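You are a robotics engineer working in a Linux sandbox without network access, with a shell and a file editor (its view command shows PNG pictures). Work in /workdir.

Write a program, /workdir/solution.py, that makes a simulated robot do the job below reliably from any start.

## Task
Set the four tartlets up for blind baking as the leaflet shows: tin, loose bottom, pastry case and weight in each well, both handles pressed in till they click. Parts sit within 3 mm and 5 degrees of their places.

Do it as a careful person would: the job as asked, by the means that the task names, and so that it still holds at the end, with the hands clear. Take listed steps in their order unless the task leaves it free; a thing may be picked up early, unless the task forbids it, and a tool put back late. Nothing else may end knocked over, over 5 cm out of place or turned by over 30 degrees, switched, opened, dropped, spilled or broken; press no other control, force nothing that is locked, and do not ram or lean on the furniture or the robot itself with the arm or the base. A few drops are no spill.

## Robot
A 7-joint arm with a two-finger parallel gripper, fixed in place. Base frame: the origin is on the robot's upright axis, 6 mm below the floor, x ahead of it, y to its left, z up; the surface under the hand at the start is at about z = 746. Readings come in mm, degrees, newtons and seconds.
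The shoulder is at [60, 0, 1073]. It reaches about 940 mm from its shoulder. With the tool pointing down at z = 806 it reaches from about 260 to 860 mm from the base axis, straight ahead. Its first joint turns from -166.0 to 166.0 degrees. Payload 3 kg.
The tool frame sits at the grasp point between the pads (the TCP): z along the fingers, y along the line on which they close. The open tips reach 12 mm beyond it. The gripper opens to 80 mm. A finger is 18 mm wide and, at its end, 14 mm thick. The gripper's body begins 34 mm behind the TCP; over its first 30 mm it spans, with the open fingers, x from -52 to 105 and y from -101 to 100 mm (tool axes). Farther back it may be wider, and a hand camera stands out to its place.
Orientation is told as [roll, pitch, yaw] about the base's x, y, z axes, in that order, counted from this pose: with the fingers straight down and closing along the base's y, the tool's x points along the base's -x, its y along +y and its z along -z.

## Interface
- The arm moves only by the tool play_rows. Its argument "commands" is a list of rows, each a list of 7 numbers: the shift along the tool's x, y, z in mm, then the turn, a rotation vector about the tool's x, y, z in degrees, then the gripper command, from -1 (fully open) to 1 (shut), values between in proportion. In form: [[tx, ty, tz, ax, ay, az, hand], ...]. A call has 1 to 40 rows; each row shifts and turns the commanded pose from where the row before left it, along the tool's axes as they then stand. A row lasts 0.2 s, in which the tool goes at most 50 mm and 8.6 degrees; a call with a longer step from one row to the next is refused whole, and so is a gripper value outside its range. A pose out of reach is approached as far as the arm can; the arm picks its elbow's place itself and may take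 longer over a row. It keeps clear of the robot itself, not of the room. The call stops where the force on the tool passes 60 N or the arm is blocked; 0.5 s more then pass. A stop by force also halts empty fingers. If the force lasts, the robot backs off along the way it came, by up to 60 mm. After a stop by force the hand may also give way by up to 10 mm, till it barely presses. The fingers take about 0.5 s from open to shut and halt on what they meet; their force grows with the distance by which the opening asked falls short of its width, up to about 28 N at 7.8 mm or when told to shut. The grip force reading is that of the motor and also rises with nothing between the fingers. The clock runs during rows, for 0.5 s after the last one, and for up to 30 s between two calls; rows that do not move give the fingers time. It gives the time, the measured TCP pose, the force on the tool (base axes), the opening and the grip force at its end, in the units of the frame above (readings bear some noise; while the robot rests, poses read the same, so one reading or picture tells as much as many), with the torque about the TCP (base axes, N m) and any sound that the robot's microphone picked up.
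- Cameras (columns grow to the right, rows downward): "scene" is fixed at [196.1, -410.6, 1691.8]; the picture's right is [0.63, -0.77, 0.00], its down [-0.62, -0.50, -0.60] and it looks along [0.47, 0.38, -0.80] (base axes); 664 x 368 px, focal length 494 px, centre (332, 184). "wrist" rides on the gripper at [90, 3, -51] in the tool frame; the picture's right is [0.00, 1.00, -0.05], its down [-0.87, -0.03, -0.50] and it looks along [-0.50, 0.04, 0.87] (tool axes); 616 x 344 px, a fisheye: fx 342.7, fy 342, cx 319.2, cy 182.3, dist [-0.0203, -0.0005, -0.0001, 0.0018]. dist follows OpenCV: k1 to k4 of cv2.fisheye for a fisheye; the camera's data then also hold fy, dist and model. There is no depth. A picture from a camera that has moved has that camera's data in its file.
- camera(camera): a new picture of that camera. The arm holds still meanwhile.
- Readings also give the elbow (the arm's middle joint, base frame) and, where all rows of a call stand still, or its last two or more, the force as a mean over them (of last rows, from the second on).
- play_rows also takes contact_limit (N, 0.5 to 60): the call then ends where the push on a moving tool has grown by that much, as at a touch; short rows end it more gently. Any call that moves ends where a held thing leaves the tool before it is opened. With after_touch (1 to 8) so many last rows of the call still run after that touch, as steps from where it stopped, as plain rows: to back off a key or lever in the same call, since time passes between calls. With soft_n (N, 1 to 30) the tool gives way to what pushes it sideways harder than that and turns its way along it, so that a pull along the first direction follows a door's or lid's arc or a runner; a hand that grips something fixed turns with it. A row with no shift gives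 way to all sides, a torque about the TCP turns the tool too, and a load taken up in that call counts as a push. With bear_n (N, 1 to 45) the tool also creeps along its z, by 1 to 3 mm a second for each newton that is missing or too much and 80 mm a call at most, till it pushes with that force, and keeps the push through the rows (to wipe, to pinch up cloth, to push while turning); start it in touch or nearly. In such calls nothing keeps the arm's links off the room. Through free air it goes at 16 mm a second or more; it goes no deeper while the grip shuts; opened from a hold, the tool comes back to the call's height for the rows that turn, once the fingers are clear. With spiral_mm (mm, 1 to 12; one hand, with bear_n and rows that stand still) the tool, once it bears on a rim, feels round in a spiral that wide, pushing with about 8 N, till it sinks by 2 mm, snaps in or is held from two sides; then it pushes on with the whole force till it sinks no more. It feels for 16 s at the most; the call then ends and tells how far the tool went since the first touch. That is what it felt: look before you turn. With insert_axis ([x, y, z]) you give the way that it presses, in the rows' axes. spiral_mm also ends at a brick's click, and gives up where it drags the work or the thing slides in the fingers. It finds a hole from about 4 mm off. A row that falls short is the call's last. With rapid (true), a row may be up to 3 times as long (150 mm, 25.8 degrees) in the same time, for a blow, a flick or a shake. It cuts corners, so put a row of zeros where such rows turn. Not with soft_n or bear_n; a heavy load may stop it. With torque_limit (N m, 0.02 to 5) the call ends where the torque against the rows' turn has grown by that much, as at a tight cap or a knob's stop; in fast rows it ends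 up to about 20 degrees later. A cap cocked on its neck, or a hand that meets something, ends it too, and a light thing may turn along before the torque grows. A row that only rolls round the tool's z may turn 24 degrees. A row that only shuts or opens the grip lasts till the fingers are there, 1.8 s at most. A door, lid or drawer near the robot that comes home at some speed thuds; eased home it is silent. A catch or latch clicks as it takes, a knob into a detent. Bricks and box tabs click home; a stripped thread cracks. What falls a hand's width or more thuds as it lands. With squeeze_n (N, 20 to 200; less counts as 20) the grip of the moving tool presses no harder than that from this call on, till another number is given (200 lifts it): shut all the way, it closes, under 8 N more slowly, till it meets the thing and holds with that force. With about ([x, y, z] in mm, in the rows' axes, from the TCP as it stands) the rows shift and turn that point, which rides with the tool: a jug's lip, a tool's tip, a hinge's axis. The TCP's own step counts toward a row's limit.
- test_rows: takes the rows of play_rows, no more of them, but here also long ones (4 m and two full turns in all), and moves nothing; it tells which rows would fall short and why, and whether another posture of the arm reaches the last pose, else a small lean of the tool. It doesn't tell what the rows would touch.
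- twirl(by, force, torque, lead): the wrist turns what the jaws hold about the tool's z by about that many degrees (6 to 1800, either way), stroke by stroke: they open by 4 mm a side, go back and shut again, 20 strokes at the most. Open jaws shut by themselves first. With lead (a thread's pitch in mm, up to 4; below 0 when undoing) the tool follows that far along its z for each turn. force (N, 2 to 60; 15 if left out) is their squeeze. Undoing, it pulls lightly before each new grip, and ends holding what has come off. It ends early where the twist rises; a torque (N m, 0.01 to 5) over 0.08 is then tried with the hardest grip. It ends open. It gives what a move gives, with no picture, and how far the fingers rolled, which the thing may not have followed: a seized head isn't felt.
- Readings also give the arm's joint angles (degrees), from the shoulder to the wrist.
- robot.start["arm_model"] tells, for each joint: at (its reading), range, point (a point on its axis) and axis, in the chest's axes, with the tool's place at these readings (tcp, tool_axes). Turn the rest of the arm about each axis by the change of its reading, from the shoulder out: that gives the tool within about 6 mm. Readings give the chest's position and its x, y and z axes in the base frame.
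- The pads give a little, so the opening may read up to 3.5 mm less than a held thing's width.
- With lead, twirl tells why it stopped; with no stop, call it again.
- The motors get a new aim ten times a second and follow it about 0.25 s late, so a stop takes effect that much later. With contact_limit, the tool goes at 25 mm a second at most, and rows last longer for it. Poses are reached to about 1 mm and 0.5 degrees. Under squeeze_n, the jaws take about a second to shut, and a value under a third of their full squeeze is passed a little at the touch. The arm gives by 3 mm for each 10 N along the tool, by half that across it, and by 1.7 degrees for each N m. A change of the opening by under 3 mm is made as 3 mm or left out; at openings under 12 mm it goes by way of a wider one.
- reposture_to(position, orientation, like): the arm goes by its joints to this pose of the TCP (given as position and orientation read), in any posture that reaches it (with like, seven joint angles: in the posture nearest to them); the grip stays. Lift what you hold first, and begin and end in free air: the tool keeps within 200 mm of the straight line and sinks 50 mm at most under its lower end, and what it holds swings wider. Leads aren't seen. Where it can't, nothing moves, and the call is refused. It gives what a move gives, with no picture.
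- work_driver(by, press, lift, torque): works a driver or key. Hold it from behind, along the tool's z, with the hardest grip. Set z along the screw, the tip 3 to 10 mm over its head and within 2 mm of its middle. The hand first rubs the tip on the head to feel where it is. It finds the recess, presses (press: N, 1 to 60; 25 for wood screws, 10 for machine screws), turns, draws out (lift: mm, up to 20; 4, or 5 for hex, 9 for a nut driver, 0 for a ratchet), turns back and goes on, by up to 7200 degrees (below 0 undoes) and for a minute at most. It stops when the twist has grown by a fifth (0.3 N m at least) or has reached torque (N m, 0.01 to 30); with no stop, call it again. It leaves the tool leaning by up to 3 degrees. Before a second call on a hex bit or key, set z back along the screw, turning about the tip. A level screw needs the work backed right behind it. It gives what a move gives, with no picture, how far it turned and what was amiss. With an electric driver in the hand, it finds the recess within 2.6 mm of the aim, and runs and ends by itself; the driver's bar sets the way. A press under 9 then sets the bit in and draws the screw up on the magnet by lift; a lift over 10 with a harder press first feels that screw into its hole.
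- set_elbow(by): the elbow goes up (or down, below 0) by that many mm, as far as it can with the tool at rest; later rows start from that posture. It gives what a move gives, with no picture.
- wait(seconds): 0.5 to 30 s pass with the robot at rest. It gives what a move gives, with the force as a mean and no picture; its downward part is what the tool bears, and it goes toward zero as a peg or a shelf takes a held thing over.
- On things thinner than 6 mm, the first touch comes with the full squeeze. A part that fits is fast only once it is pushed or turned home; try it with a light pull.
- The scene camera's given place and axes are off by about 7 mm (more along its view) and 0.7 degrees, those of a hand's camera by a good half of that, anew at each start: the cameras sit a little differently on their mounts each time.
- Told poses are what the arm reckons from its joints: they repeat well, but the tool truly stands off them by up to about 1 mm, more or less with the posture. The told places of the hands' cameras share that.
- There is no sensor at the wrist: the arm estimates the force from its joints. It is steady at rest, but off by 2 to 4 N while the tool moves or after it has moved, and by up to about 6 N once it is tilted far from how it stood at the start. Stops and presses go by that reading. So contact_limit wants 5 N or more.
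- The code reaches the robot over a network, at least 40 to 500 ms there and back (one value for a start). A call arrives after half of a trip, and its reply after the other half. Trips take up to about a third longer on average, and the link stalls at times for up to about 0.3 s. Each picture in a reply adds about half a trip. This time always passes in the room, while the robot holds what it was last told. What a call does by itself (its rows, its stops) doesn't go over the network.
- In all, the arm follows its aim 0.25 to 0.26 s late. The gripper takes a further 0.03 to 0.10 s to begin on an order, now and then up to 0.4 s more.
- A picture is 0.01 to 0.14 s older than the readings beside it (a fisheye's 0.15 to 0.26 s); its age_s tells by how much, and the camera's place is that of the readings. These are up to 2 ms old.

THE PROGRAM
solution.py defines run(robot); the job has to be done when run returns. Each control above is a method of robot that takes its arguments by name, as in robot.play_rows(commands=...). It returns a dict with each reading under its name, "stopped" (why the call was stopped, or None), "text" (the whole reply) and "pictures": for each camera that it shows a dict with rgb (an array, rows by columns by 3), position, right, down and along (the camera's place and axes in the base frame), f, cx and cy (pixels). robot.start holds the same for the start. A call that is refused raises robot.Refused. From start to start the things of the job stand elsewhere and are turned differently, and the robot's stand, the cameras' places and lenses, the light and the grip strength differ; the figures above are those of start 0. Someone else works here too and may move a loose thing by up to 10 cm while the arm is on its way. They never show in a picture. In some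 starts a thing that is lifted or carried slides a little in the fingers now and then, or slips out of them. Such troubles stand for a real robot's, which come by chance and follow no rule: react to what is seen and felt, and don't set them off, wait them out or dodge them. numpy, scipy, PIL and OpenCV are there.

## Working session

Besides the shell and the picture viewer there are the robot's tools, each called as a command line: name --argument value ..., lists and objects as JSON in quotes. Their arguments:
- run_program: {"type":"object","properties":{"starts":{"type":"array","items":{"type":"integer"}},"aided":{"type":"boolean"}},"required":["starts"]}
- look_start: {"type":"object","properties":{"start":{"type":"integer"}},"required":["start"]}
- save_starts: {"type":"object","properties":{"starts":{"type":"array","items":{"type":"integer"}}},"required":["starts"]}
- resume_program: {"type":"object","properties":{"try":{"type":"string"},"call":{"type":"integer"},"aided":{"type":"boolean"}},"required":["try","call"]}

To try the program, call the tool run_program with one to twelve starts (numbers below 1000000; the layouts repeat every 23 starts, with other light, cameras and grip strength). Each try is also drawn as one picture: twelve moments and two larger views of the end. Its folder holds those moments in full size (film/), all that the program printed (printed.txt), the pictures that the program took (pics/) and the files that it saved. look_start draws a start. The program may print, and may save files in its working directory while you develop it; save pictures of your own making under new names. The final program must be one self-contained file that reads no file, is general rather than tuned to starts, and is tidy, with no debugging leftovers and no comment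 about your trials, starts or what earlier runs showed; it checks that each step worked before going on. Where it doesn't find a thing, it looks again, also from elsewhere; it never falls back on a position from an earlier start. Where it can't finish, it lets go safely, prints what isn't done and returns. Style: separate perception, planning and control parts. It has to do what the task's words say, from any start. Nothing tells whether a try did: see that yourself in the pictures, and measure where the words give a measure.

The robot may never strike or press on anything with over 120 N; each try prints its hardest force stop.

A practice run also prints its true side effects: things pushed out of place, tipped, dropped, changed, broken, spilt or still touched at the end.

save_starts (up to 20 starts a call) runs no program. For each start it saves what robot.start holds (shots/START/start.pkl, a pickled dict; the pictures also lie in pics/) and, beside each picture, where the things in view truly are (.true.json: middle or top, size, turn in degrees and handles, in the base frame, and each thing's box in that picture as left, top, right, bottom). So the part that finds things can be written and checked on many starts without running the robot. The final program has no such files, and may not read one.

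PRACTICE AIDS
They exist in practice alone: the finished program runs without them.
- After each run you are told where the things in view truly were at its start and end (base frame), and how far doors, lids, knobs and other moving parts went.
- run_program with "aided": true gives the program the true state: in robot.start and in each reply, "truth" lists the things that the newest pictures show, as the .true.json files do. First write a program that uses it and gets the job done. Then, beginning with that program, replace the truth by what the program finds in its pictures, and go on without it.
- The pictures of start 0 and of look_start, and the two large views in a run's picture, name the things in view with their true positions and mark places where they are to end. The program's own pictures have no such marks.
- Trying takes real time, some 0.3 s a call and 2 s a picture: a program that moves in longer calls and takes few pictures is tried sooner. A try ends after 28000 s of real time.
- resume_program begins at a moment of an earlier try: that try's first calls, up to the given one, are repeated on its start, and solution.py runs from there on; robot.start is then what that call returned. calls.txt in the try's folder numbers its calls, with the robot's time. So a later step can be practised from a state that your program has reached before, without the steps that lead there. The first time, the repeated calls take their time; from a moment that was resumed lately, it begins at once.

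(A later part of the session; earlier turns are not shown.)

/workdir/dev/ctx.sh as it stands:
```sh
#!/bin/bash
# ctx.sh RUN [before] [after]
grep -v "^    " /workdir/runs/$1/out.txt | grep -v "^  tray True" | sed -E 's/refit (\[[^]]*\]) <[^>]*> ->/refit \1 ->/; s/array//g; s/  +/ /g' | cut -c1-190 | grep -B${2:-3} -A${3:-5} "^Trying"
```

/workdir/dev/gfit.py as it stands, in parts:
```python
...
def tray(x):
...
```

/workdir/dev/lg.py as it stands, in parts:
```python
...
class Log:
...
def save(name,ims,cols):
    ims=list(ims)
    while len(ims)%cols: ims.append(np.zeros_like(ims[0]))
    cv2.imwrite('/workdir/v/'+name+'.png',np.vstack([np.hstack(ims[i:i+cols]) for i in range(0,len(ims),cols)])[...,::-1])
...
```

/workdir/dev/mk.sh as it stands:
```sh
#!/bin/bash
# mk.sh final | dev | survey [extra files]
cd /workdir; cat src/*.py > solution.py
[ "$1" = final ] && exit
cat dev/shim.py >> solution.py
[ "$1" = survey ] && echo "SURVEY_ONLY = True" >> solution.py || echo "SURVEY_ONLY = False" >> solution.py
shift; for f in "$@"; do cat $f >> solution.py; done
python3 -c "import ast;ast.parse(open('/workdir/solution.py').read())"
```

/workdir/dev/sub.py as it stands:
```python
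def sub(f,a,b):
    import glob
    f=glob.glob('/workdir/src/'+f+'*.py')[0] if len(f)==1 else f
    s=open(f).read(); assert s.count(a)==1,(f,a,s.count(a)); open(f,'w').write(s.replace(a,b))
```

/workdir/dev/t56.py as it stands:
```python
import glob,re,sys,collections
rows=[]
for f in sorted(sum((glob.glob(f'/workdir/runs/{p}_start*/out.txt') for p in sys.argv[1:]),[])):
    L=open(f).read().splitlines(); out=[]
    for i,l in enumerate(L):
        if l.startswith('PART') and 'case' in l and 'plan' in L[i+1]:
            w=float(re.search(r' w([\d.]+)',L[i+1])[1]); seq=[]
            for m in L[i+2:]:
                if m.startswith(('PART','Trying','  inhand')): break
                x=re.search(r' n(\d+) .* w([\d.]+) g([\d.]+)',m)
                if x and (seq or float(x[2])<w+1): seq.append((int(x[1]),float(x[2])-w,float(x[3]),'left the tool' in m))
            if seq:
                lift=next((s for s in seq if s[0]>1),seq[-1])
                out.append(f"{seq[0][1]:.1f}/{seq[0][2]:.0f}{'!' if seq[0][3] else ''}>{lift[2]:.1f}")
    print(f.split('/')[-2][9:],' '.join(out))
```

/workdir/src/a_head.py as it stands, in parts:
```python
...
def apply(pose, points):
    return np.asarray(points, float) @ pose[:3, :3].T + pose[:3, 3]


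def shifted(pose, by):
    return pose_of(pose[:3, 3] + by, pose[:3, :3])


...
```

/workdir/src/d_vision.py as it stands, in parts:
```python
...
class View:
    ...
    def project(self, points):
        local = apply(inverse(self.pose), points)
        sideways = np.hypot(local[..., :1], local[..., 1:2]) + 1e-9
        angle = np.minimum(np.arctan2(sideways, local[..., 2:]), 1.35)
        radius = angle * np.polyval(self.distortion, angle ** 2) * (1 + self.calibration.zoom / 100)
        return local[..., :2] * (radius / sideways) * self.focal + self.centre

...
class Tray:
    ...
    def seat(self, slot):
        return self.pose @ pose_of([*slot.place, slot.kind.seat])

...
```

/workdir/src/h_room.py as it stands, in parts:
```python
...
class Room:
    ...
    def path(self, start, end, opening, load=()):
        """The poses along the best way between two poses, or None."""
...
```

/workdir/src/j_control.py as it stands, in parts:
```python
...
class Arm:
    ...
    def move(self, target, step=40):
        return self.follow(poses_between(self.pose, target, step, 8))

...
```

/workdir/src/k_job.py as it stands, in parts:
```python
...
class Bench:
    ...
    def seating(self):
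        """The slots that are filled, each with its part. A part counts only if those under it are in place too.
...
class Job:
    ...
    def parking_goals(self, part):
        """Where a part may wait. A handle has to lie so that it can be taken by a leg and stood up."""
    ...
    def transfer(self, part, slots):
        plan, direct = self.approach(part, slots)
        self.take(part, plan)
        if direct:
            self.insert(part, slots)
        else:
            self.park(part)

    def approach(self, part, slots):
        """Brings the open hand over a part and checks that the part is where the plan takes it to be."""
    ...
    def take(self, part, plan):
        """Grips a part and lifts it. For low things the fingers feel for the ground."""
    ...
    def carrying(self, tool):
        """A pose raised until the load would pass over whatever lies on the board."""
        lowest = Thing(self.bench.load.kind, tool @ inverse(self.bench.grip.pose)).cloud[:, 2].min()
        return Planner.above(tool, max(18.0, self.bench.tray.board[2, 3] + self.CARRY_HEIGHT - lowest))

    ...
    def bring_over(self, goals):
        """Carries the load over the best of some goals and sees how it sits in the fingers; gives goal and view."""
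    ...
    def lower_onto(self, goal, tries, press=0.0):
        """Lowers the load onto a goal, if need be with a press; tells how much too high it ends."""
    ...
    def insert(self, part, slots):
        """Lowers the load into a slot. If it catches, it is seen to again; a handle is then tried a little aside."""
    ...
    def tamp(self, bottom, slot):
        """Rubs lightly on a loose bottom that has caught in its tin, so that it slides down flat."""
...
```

View /workdir/v/a.png

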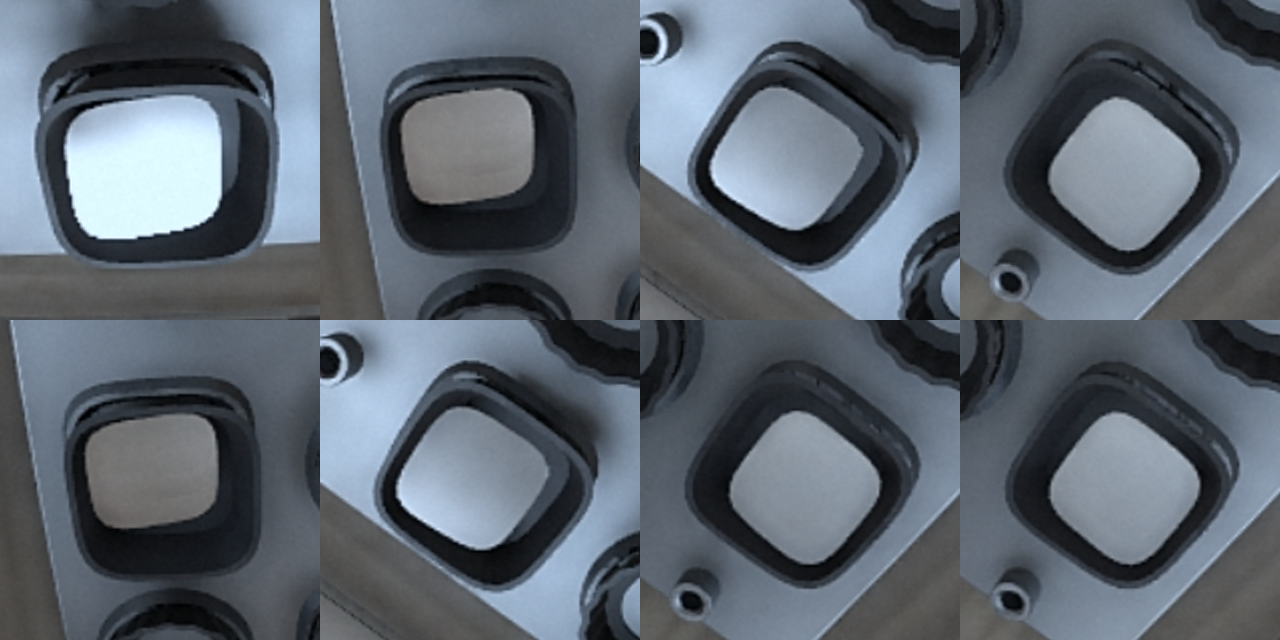

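```bash
cd /workdir && python3 - <<'EOF'
import sys; sys.path.insert(0,'/workdir/dev')
from sub import sub
sub('k','''            self.tamp(part, under[0])
        elif''','''            remedy = self.tamp if self.failures[part] % 2 else self.push_up
            remedy(part, under[0])
        elif''')
sub('k','''            self.transfer(part, slots)
        self.failures[part] -= 1
''','''            self.transfer(part, slots)
            self.failures[part] -= 1
''')
sub('k','''        self.failures[part] = 1
''','''        self.failures[part] = 0
''')
sub('k','''    def press_in(self, handle):''','''    def push_up(self, bottom, slot):
        """Frees a loose bottom whose edge has caught in its tin's hole, by dipping the tin over a pedestal."""
        well, tin = next((other, part) for other, part in self.bench.seating().items() if other.place == slot.place)
        self.take(tin, self.approach(tin, [well])[0])
        bottom.pose = self.bench.tray.seat(slot)
        goal, _ = self.bring_over([(shifted(top, -7 * Z), cost) for top, cost in self.parking_goals(bottom)])
        self.lower_onto(goal, 1)
        self.arm.move(self.carrying(self.arm.pose), 4)
        self.insert(tin, [well])
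        self.bench.doubts.append(bottom.middle)

    def press_in(self, handle):''')
EOF
cat dev/resume.py | cut -c1-250; dev/mk.sh final; cd dev; OMP_NUM_THREADS=1 python3 resume.py 026_start197 51; cd ..; dev/mk.sh dev dev/_state.py
```

```text
# resume.py RUN PIC [STATE_PIC]: writes dev/_state.py (state as of the last plan at or before picture PIC+1) and prints the call number of picture PIC
from lg import *
import base64,zlib
run,pic=sys.argv[1],int(sys.argv[2]); L=Log(run); st=L.at(pic+1)
calls=[int(l.split()[0]) for l in open(glob.glob(f'/workdir/runs/{run}')[0]+'/calls.txt') if 'camera' in l]
grey=st.get('grey'); grey=Finder(L.tray,[L.v(i) for i in range(17,23)]).grey if grey is None else grey
blob=base64.b64encode(zlib.compress(pickle.dumps((st,{k:v for k,v in L.start.items() if k!='truth'},grey)))).decode()
open('_state.py','w').write(f'''
import base64,zlib
_ST,_START,_GREY=pickle.loads(zlib.decompress(base64.b64decode("{blob}")))
class _Proxy:
    def __init__(s,r):
        s.r=r; s.start={{**_START,**r.wait(seconds=0.5)}}; s.start['pictures']=r.camera(camera='wrist')['pictures']
    def __getattr__(s,k): return getattr(s.r,k)
def _restore(b):
    b.arm.calibration.mount=_ST['mount']; b.arm.calibration.zoom=_ST.get('zoom',0); b.tray=Tray(*_ST['tray'],1); b.clutter=_ST['clutter']; b.pedestals=_ST['ped']
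    b.finder=Finder.__new__(Finder); b.finder.tray=b.tray; b.finder.grey=_GREY
    b.parts=[Thing([k for k in KINDS if k.name==n][0],p,q) for n,p,q in _ST['parts']]
    b.tray.board=_ST.get('board',b.tray.pose)
    if 'experiment' in globals(): experiment(_S['job'])
Bench.survey=_restore
_run2=run
def run(robot): _run2(_Proxy(robot))
''')
print('call',calls[pic-1-(len(calls)>=L.n)*0],'state',st['tag'],st['npic'])
call 217 state review 51
```

resume_program --try "026_start197" --call 217 --aided true

```text
start 197: the program ran to its end; ended at 1010 s after 363 calls; force stops 0; side effects: none; picture: runs/027_start197/film.png
truly, at the start (base frame, mm): round tartlet tin middle [761.0, 107.0, 758.0], turned -163.0 degrees; round tin bottom middle [581.0, 208.0, 762.0], turned 122.0 degrees; round pastry case middle [675.0, -219.0, 759.0], turned 91.0 degrees; round pie weight middle [522.0, -168.0, 767.0], turned -56.0 degrees; square tartlet tin middle [767.0, 212.0, 758.0], turned -90.0 degrees; square tin bottom middle [578.0, 120.0, 762.0], turned 89.0 degrees; square pastry case middle [648.0, 127.0, 759.0], turned -33.0 degrees; square pie weight middle [710.0, -364.0, 767.0], turned 125.0 degrees; square tartlet tin middle [755.0, -222.0, 758.0], turned 29.0 degrees; square tin bottom middle [672.0, 211.0, 762.0], turned -74.0 degrees; square pastry case middle [794.0, -439.0, 759.0], turned 105.0 degrees; square pie weight middle [702.0, -273.0, 767.0], turned 35.0 degrees; round tartlet tin middle [632.0, -383.0, 758.0], turned -141.0 degrees; round tin bottom middle [674.0, 305.0, 762.0], turned 123.0 degrees; round pastry case middle [767.0, 326.0, 759.0], turned -116.0 degrees; round pie weight middle [554.0, -354.0, 767.0],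 turned -104.0 degrees
truly, at the end (base frame, mm): round tartlet tin middle [730.0, -11.0, 765.0], turned -179.0 degrees; round pastry case middle [651.0, -90.0, 769.0], turned 90.0 degrees; round pie weight middle [652.0, -90.0, 780.0], turned -56.0 degrees; square tartlet tin middle [653.0, -11.0, 765.0], turned -90.0 degrees; square pastry case middle [652.0, -11.0, 769.0], turned 0.0 degrees; square pie weight middle [652.0, -10.0, 780.0], turned 90.0 degrees; square tartlet tin middle [731.0, -88.0, 765.0], turned 1.0 degrees; square pastry case middle [730.0, -89.0, 769.0], turned 89.0 degrees; square pie weight middle [730.0, -89.0, 780.0], turned 0.0 degrees; round tartlet tin middle [653.0, -89.0, 765.0], turned -157.0 degrees; round pastry case middle [731.0, -10.0, 769.0], turned -117.0 degrees; round pie weight middle [730.0, -11.0, 780.0], turned -119.0 degrees; rack handle middle [691.0, 50.0, 784.0], turned 90.0 degrees; rack handle middle [691.0, -150.0, 784.0], turned -90.0 degrees; tartlet rack middle [691.0, -50.0, 758.0], turned -90.0 degrees; tartlet board middle [656.0, -50.0, 749.0], turned -90.0 degrees
63 pics cpu 47 [] Done.
```

```bash
cd /workdir && dev/ctx.sh 026_start202 3 7 | cut -c1-150 | grep -v "inhand"; python3 dev/t56.py 026
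```

```text
PART <square bottom [-12.4 259.9 6.1] tilt 0.0 yaw 24.4 s1.05>
 plan direct cost 4.6 w41.0 o56 pick [-12.4 259.9 14.1] lean 0 tw 24
 refit [45] -> <square bottom [-12.3 259.9 6.1] tilt 0.0 yaw 24.2 s1.00> 
Trying again: the arm was stopped on its way.
REVIEW [26.2 41.4 39.8] ()
 FIND [49, 50, 51] ['square bottom'] []
 FIND [49, 50, 51] ['square bottom'] ['<square bottom [17. 87.3 8.7] tilt 20.8 yaw 14.5 s0.70>']
 refit [58, 55, 51] -> <handle [-196.2 -321.5 1.2] tilt 92.5 yaw -166.9 s1.08> 
 refit [51, 54, 53] -> <square case [ 59.5 166.3 3.5] tilt 0.0 yaw -15.3 s1.11> 
 refit [52, 49] -> <handle [-182.8 408. -0.7] tilt 105.6 yaw 173.7 s0.99> 
 refit [52, 53, 55] -> <round bottom [-107. 267.1 6.1] tilt 0.0 yaw -4.4 s1.05> 
--
PART <square bottom [16.9 87.4 8.6] tilt 20.9 yaw 14.7 s0.66>
 plan PARK cost 25.3 w47.6 o56 pick [16.7 89.8 18.7] lean 17 tw 70
 refit [59, 60] -> <square bottom [16.4 87.4 7.9] tilt 21.6 yaw 13.0 s0.64> 
Trying again: the square bottom wasn't gripped.
REVIEW [16.4 87.4 7.9] ()
 refit [63, 61, 62] -> None [ 0.1 0. 14.5 1.3]
 FIND [64, 65, 66] ['square bottom'] ['<square bottom [ 6.3 106.4 0.8] tilt 0.0 yaw -4.7 s0.79>']
 FIND [64, 65, 66] ['square bottom'] ['<square bottom [ 6.3 106.4 0.8] tilt 0.0 yaw -4.7 s0.79>', '<square bottom [ 34.4 -36.9 6.4] tilt 18.6 yaw 6.0 
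 refit [73, 70, 66] -> <handle [-196.2 -321.6 1.2] tilt 92.7 yaw -167.0 s1.07> 
 refit [66, 69, 68] -> <square case [ 59.4 166.3 3.5] tilt 0.0 yaw -15.3 s1.11> 
 refit [67, 64] -> <handle [-182.6 407.9 -0.4] tilt 105.6 yaw 174.1 s0.94> 
--
PART <square case [ 138.7 -251.4 -1.6] tilt 19.3 yaw -5.5 s0.84>
 plan PARK cost 27.8 w58.9 o74 pick [ 139.8 -252. 13.5] lean 21 tw 16
 refit [86, 87] -> <square case [ 138.7 -251.3 -1.2] tilt 21.8 yaw -5.1 s1.22> 
Trying again: the square case wasn't gripped.
REVIEW [ 138.7 -251.3 -1.2] ()
 refit [89, 88, 90] -> <square case [ 138.6 -251.3 -1.3] tilt 22.0 yaw -5.6 s1.24> 
PART <round case [ 35.6 -359.5 3.7] tilt 0.0 yaw -4.0 s0.83>
 plan direct cost 5.4 w51.9 o67 pick [ 35.6 -359.5 19.8] lean 0 tw -79
 refit [91] -> <round case [ 36. -359.8 3.7] tilt 0.0 yaw -3.9 s1.06> 
 refit [93] -> <round case [-38.5 -38.4 13.9] tilt 0.0 yaw -74.8 s1.04> 
--
PART <round weight [-185.2 15.7 11.4] tilt 0.0 yaw -4.0 s0.81>
 plan direct cost 3.3 w16.6 o32 pick [-185.2 15.8 25.6] lean 0 tw 86
 refit [110] -> <round weight [-186.2 15.3 11.4] tilt 0.0 yaw -4.5 s0.94> 
Trying again: the round weight slipped out.
REVIEW [-185.5 15.2 46.7] ()
 FIND [114, 115, 116] ['round weight'] ['<round weight [-185.4 15.8 11.4] tilt 0.0 yaw -4.9 s0.91>']
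PART <round weight [-185.4 15.8 11.4] tilt 0.0 yaw -4.9 s0.91>
 plan direct cost 3.3 w16.6 o32 pick [-185.4 15.8 25.7] lean 0 tw -50
 refit [117] -> <round weight [-185.5 15.6 11.4] tilt 0.0 yaw -4.8 s1.13> 
 refit [119] -> <round weight [-37.8 -39.9 24.2] tilt 0.0 yaw -44.6 s1.09> 
194 -4.3/4!>3.4 -3.7/2>1.9 -3.2/2!>2.1 -4.2/2!>2.2 -4.5/2!>3.2
195 -3.7/2!>2.5 -3.0/2!>2.1 -4.1/2!>2.4 -4.1/2!>2.5
197 
198 -2.8/2>1.9 -4.6/3!>3.7 -3.1/2!>2.3 -3.1/2>2.0
199 -2.7/1>1.0 -2.7/2>1.7 -2.9/3>0.1 -2.6/2>2.0 -2.9/1>1.1
200 -3.6/2!>2.3 -3.0/1>2.1 -3.9/3!>2.7 -4.0/2!>2.9
201 -4.3/2!>1.4 -3.0/1>1.0 -3.2/0!>1.2 -3.4/3>0.6 -3.1/0!>1.0
202 -4.0/2!>2.4 -2.9/1>1.3 -3.6/0!>1.6 -3.0/1>1.7 -5.6/3!>1.2
203 -4.3/3!>2.8 -2.8/2>1.6 -3.0/2!>2.5 -2.7/2>2.3
204 -4.0/1!>1.5 -4.0/1!>1.2 -3.5/0!>1.1 -3.5/7>1.2
205 -2.5/3>1.9 -2.5/2>2.4 -2.4/2>2.1 -2.4/2>1.3
219 -4.3/4!>4.8 -3.3/1!>1.7 -4.2/5!>4.2 -2.8/2>1.8 -3.5/4!>4.1
```

```bash
cd /workdir && f=runs/027_start197/out.txt; grep -v "^    \|^  tray" $f | head -16 | sed -E 's/  +/ /g; s/array//g; s/refit (\[[^]]*\]) <[^>]*> ->/refit \1 ->/' | cut -c1-150; echo; f=runs/026_start202/out.txt; grep -v "^    \|^  tray" $f | awk '/FIND \[64/{f=1} /PART <square case/{f=0} f' | grep "bottom" | sed -E 's/  +/ /g; s/array//g; s/refit (\[[^]]*\]) <[^>]*> ->/refit \1 ->/' | cut -c1-190; grep -B9 "square case wasn't" $f | grep -v "pic " | sed -E 's/  +/ /g' | cut -c1-150; dev/mk.sh final; cat > dev/t55.py <<'EOF'
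from lg import *
L=Log('026_start202'); c=apply(L.tray.board,[16,87,8]); ims=[]
for i in (49,60,61,64):
    v=L.v(i); p=v.project(c[None])[0]; k=2.5 if i in (49,64) else 1.5; M=np.float32([[k,0,160-k*p[0]],[0,k,160-k*p[1]]]); ims.append(cv2.warpAffine(v.rgb,M,(320,320),flags=cv2.INTER_CUBIC))
save('a',ims,4)
EOF
cd dev && OMP_NUM_THREADS=1 python3 t55.py
```

```text
TAMP <square bottom [ 42.4 -42.9 7.3] tilt 14.7 yaw 0.7 s1.12>
REVIEW [ 42.4 -42.9 7.3] ()
 refit [3, 1, 2] -> <square bottom [ 41.4 -41. 7.3] tilt 15.0 yaw 2.0 s1.12> ERR [0.1 1. 0.2] tilt 14 dyaw 2 
 refit [3, 2, 1] -> <square tin [ 37.7 -37.6 9.7] tilt 0.0 yaw 1.2 s1.42> ERR [0.4 0.5 0.6] tilt 0 dyaw 0 
PART <square tin [ 37.7 -37.6 9.7] tilt 0.0 yaw 1.2 s1.42>
 plan direct cost 9.6 w58.0 o62 pick [ 37.7 -37.6 22.5] lean 0 tw -89
 refit [4] -> <square tin [ 37.8 -38.1 9.6] tilt 0.0 yaw 0.8 s1.31> ERR [ 0.5 -0.1 0.5] tilt 0 dyaw -0 
 inhand 5 <square tin [-20. 260.5 43.2] tilt 1.6 yaw -61.7 s0.97> (([ 0.7, -0.1, -0.8]), ([ 1.7, -0. , 1.7])) ERR [-0.7 0.6 1.2] tilt 0 dyaw -2
 inhand 6 <square tin [ 37.5 -39.2 42. ] tilt 1.0 yaw -89.2 s1.07> (([-0.2, 0.1, 0.6]), ([-1. , -0.1, -0.7])) ERR [0.2 0.8 0.9] tilt 2 dyaw -1
 refit [7] -> <square tin [ 39.4 -39. 9.6] tilt 0.0 yaw -88.6 s1.41> ERR [0.2 1. 0.6] tilt 0 dyaw 0 
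REVIEW [ 39.3 -39.1 3.1] ()
 refit [8, 10, 9] -> <square bottom [ 38.8 -38.2 3.1] tilt 0.0 yaw 0.9 s1.08> ERR [ 0.5 0.8 -0. ] tilt 0 dyaw -0 
PART <round bottom [-110.5 257.9 6.2] tilt 0.0 yaw 0.1 s1.16>
 plan direct cost 4.9 w40.9 o56 pick [-110.5 257.9 14.2] lean 0 tw -45
 refit [11] -> <round bottom [-110.4 257.3 6.2] tilt 0.0 yaw 0.1 s1.01> ERR [0.8 0.6 0.1] tilt 0 dyaw 0 
 inhand 12 <round bottom [39. 38.5 43.9] tilt 0.5 yaw -44.8 s0.98> (([-0.1, 0.1, 0.2]), ([-0.4, -0. , -0.1])) ERR [ 0.9 0.5 -0.1] tilt 0 dyaw -0

 FIND [64, 65, 66] ['square bottom'] ['<square bottom [ 6.3 106.4 0.8] tilt 0.0 yaw -4.7 s0.79>']
 FIND [64, 65, 66] ['square bottom'] ['<square bottom [ 6.3 106.4 0.8] tilt 0.0 yaw -4.7 s0.79>', '<square bottom [ 34.4 -36.9 6.4] tilt 18.6 yaw 6.0 s0.58>']
 refit [67, 68, 70] -> <round bottom [-107. 267. 6.2] tilt 0.0 yaw -4.4 s1.06> 
 refit [68, 67, 65] -> <round bottom [-18.3 354.5 6.2] tilt 0.0 yaw -4.4 s1.05> 
 FIND [64, 65, 66, 67, 68, 69, 70, 71, 72] ['square bottom'] ['<square bottom [ 6.3 106.4 0.8] tilt 0.0 yaw -4.9 s0.84>']
PART <square bottom [ 6.3 106.4 0.8] tilt 0.0 yaw -4.9 s0.84>
 refit [74] -> <square bottom [ 6.5 106.2 0.8] tilt 0.0 yaw -5.4 s0.86> 
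 inhand 75 <square bottom [ 39.3 -38.5 39. ] tilt 0.2 yaw 0.2 s0.82> (([-0.3, 0.1, 0.2]), ([ 0.1, -0. , -0.2])) 
 refit [76] -> <square bottom [ 40.9 -38.8 3.1] tilt 0.0 yaw -0.4 s1.04> 
PART <round bottom [-107. 267. 6.2] tilt 0.0 yaw -4.4 s1.06>
 refit [77] -> <round bottom [-106.8 266.7 6.2] tilt 0.0 yaw -4.4 s1.01> 
 inhand 78 <round bottom [39.1 39.1 43.4] tilt 0.5 yaw -0.3 s0.90> (([0.4, 0. , 0.2]), ([ 0.1, -0. , -0. ])) 
 refit [79] -> <round bottom [40.8 37.5 3.1] tilt 0.0 yaw 0.1 s0.95> 
PART <round bottom [-18.3 354.5 6.2] tilt 0.0 yaw -4.4 s1.05>
 refit [80] -> <round bottom [-18.3 354.3 6.2] tilt 0.0 yaw -4.4 s1.03> 
 inhand 81 <round bottom [-39.4 -38.1 42.5] tilt 0.6 yaw 0.1 s0.87> (([-0.1, 0.1, 0.1]), ([-0.4, -0. , -0. ])) 
 refit [82] -> <round bottom [-38.8 -39.2 3. ] tilt 0.0 yaw 0.2 s1.01> 
 plan PARK cost 27.8 w58.9 o74 pick [ 139.8 -252. 13.5] lean 21 tw 16
 t509 n10 [ 120.8 -189. 113.7] lean 30 tw 42 e1.0/0.2 F[-1.4, 0.9, -1.2] w74.0 g0.0 q[-14,53,9,68,-44,57,-31] el19 
 t513 n7 [ 140.6 -254.2 57.8] lean 21 tw 16 e0.6/0.3 F[0.0, 0.1, -0.9] w74.0 g0.0 q[-36,69,29,55,-14,46,-39] el53 
 refit [86, 87] <square case [ 138.7 -251.4 -1.6] tilt 19.3 yaw -5.5 s0.84> -> <square case [ 138.7 -251.3 -1.2] tilt 21.8 yaw -5.1 s1.22> 
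 t515 n1 [ 140.9 -255. 38.9] lean 20 tw 15 e0.4/0.5 F[0.6, 0.2, -0.2] w74.0 g0.1 feel 
 t517 n1 [ 140.2 -253.6 17.5] lean 20 tw 15 e3.8/0.3 F[-1.7, 0.3, 0.6] w74.0 g0.1 feel STOP row 1: the force on the tool changed by as much a 
 t518 n1 [ 140.4 -253.5 17.8] lean 20 tw 15 e0.4/0.1 F[-1.5, 0.6, 0.4] w74.0 g0.0 
Trying again: the square case wasn't gripped.
```

View /workdir/v/a.png

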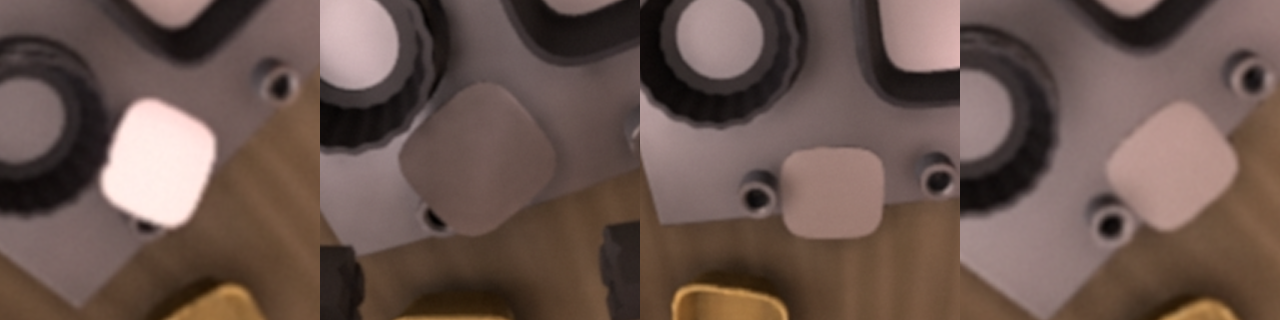

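```bash
cd /workdir && ls && wc -l src/*.py solution.py
```

```text
dev
pics
runs
shots
solution.py
src
src_v1
start0
v
    93 src/a_head.py
   116 src/b_shapes.py
   104 src/c_models.py
   258 src/d_vision.py
   170 src/e_finder.py
    40 src/f_clutter.py
    61 src/g_arm.py
   112 src/h_room.py
   170 src/i_plan.py
   156 src/j_control.py
   615 src/k_job.py
  1895 solution.py
  3790 total
```

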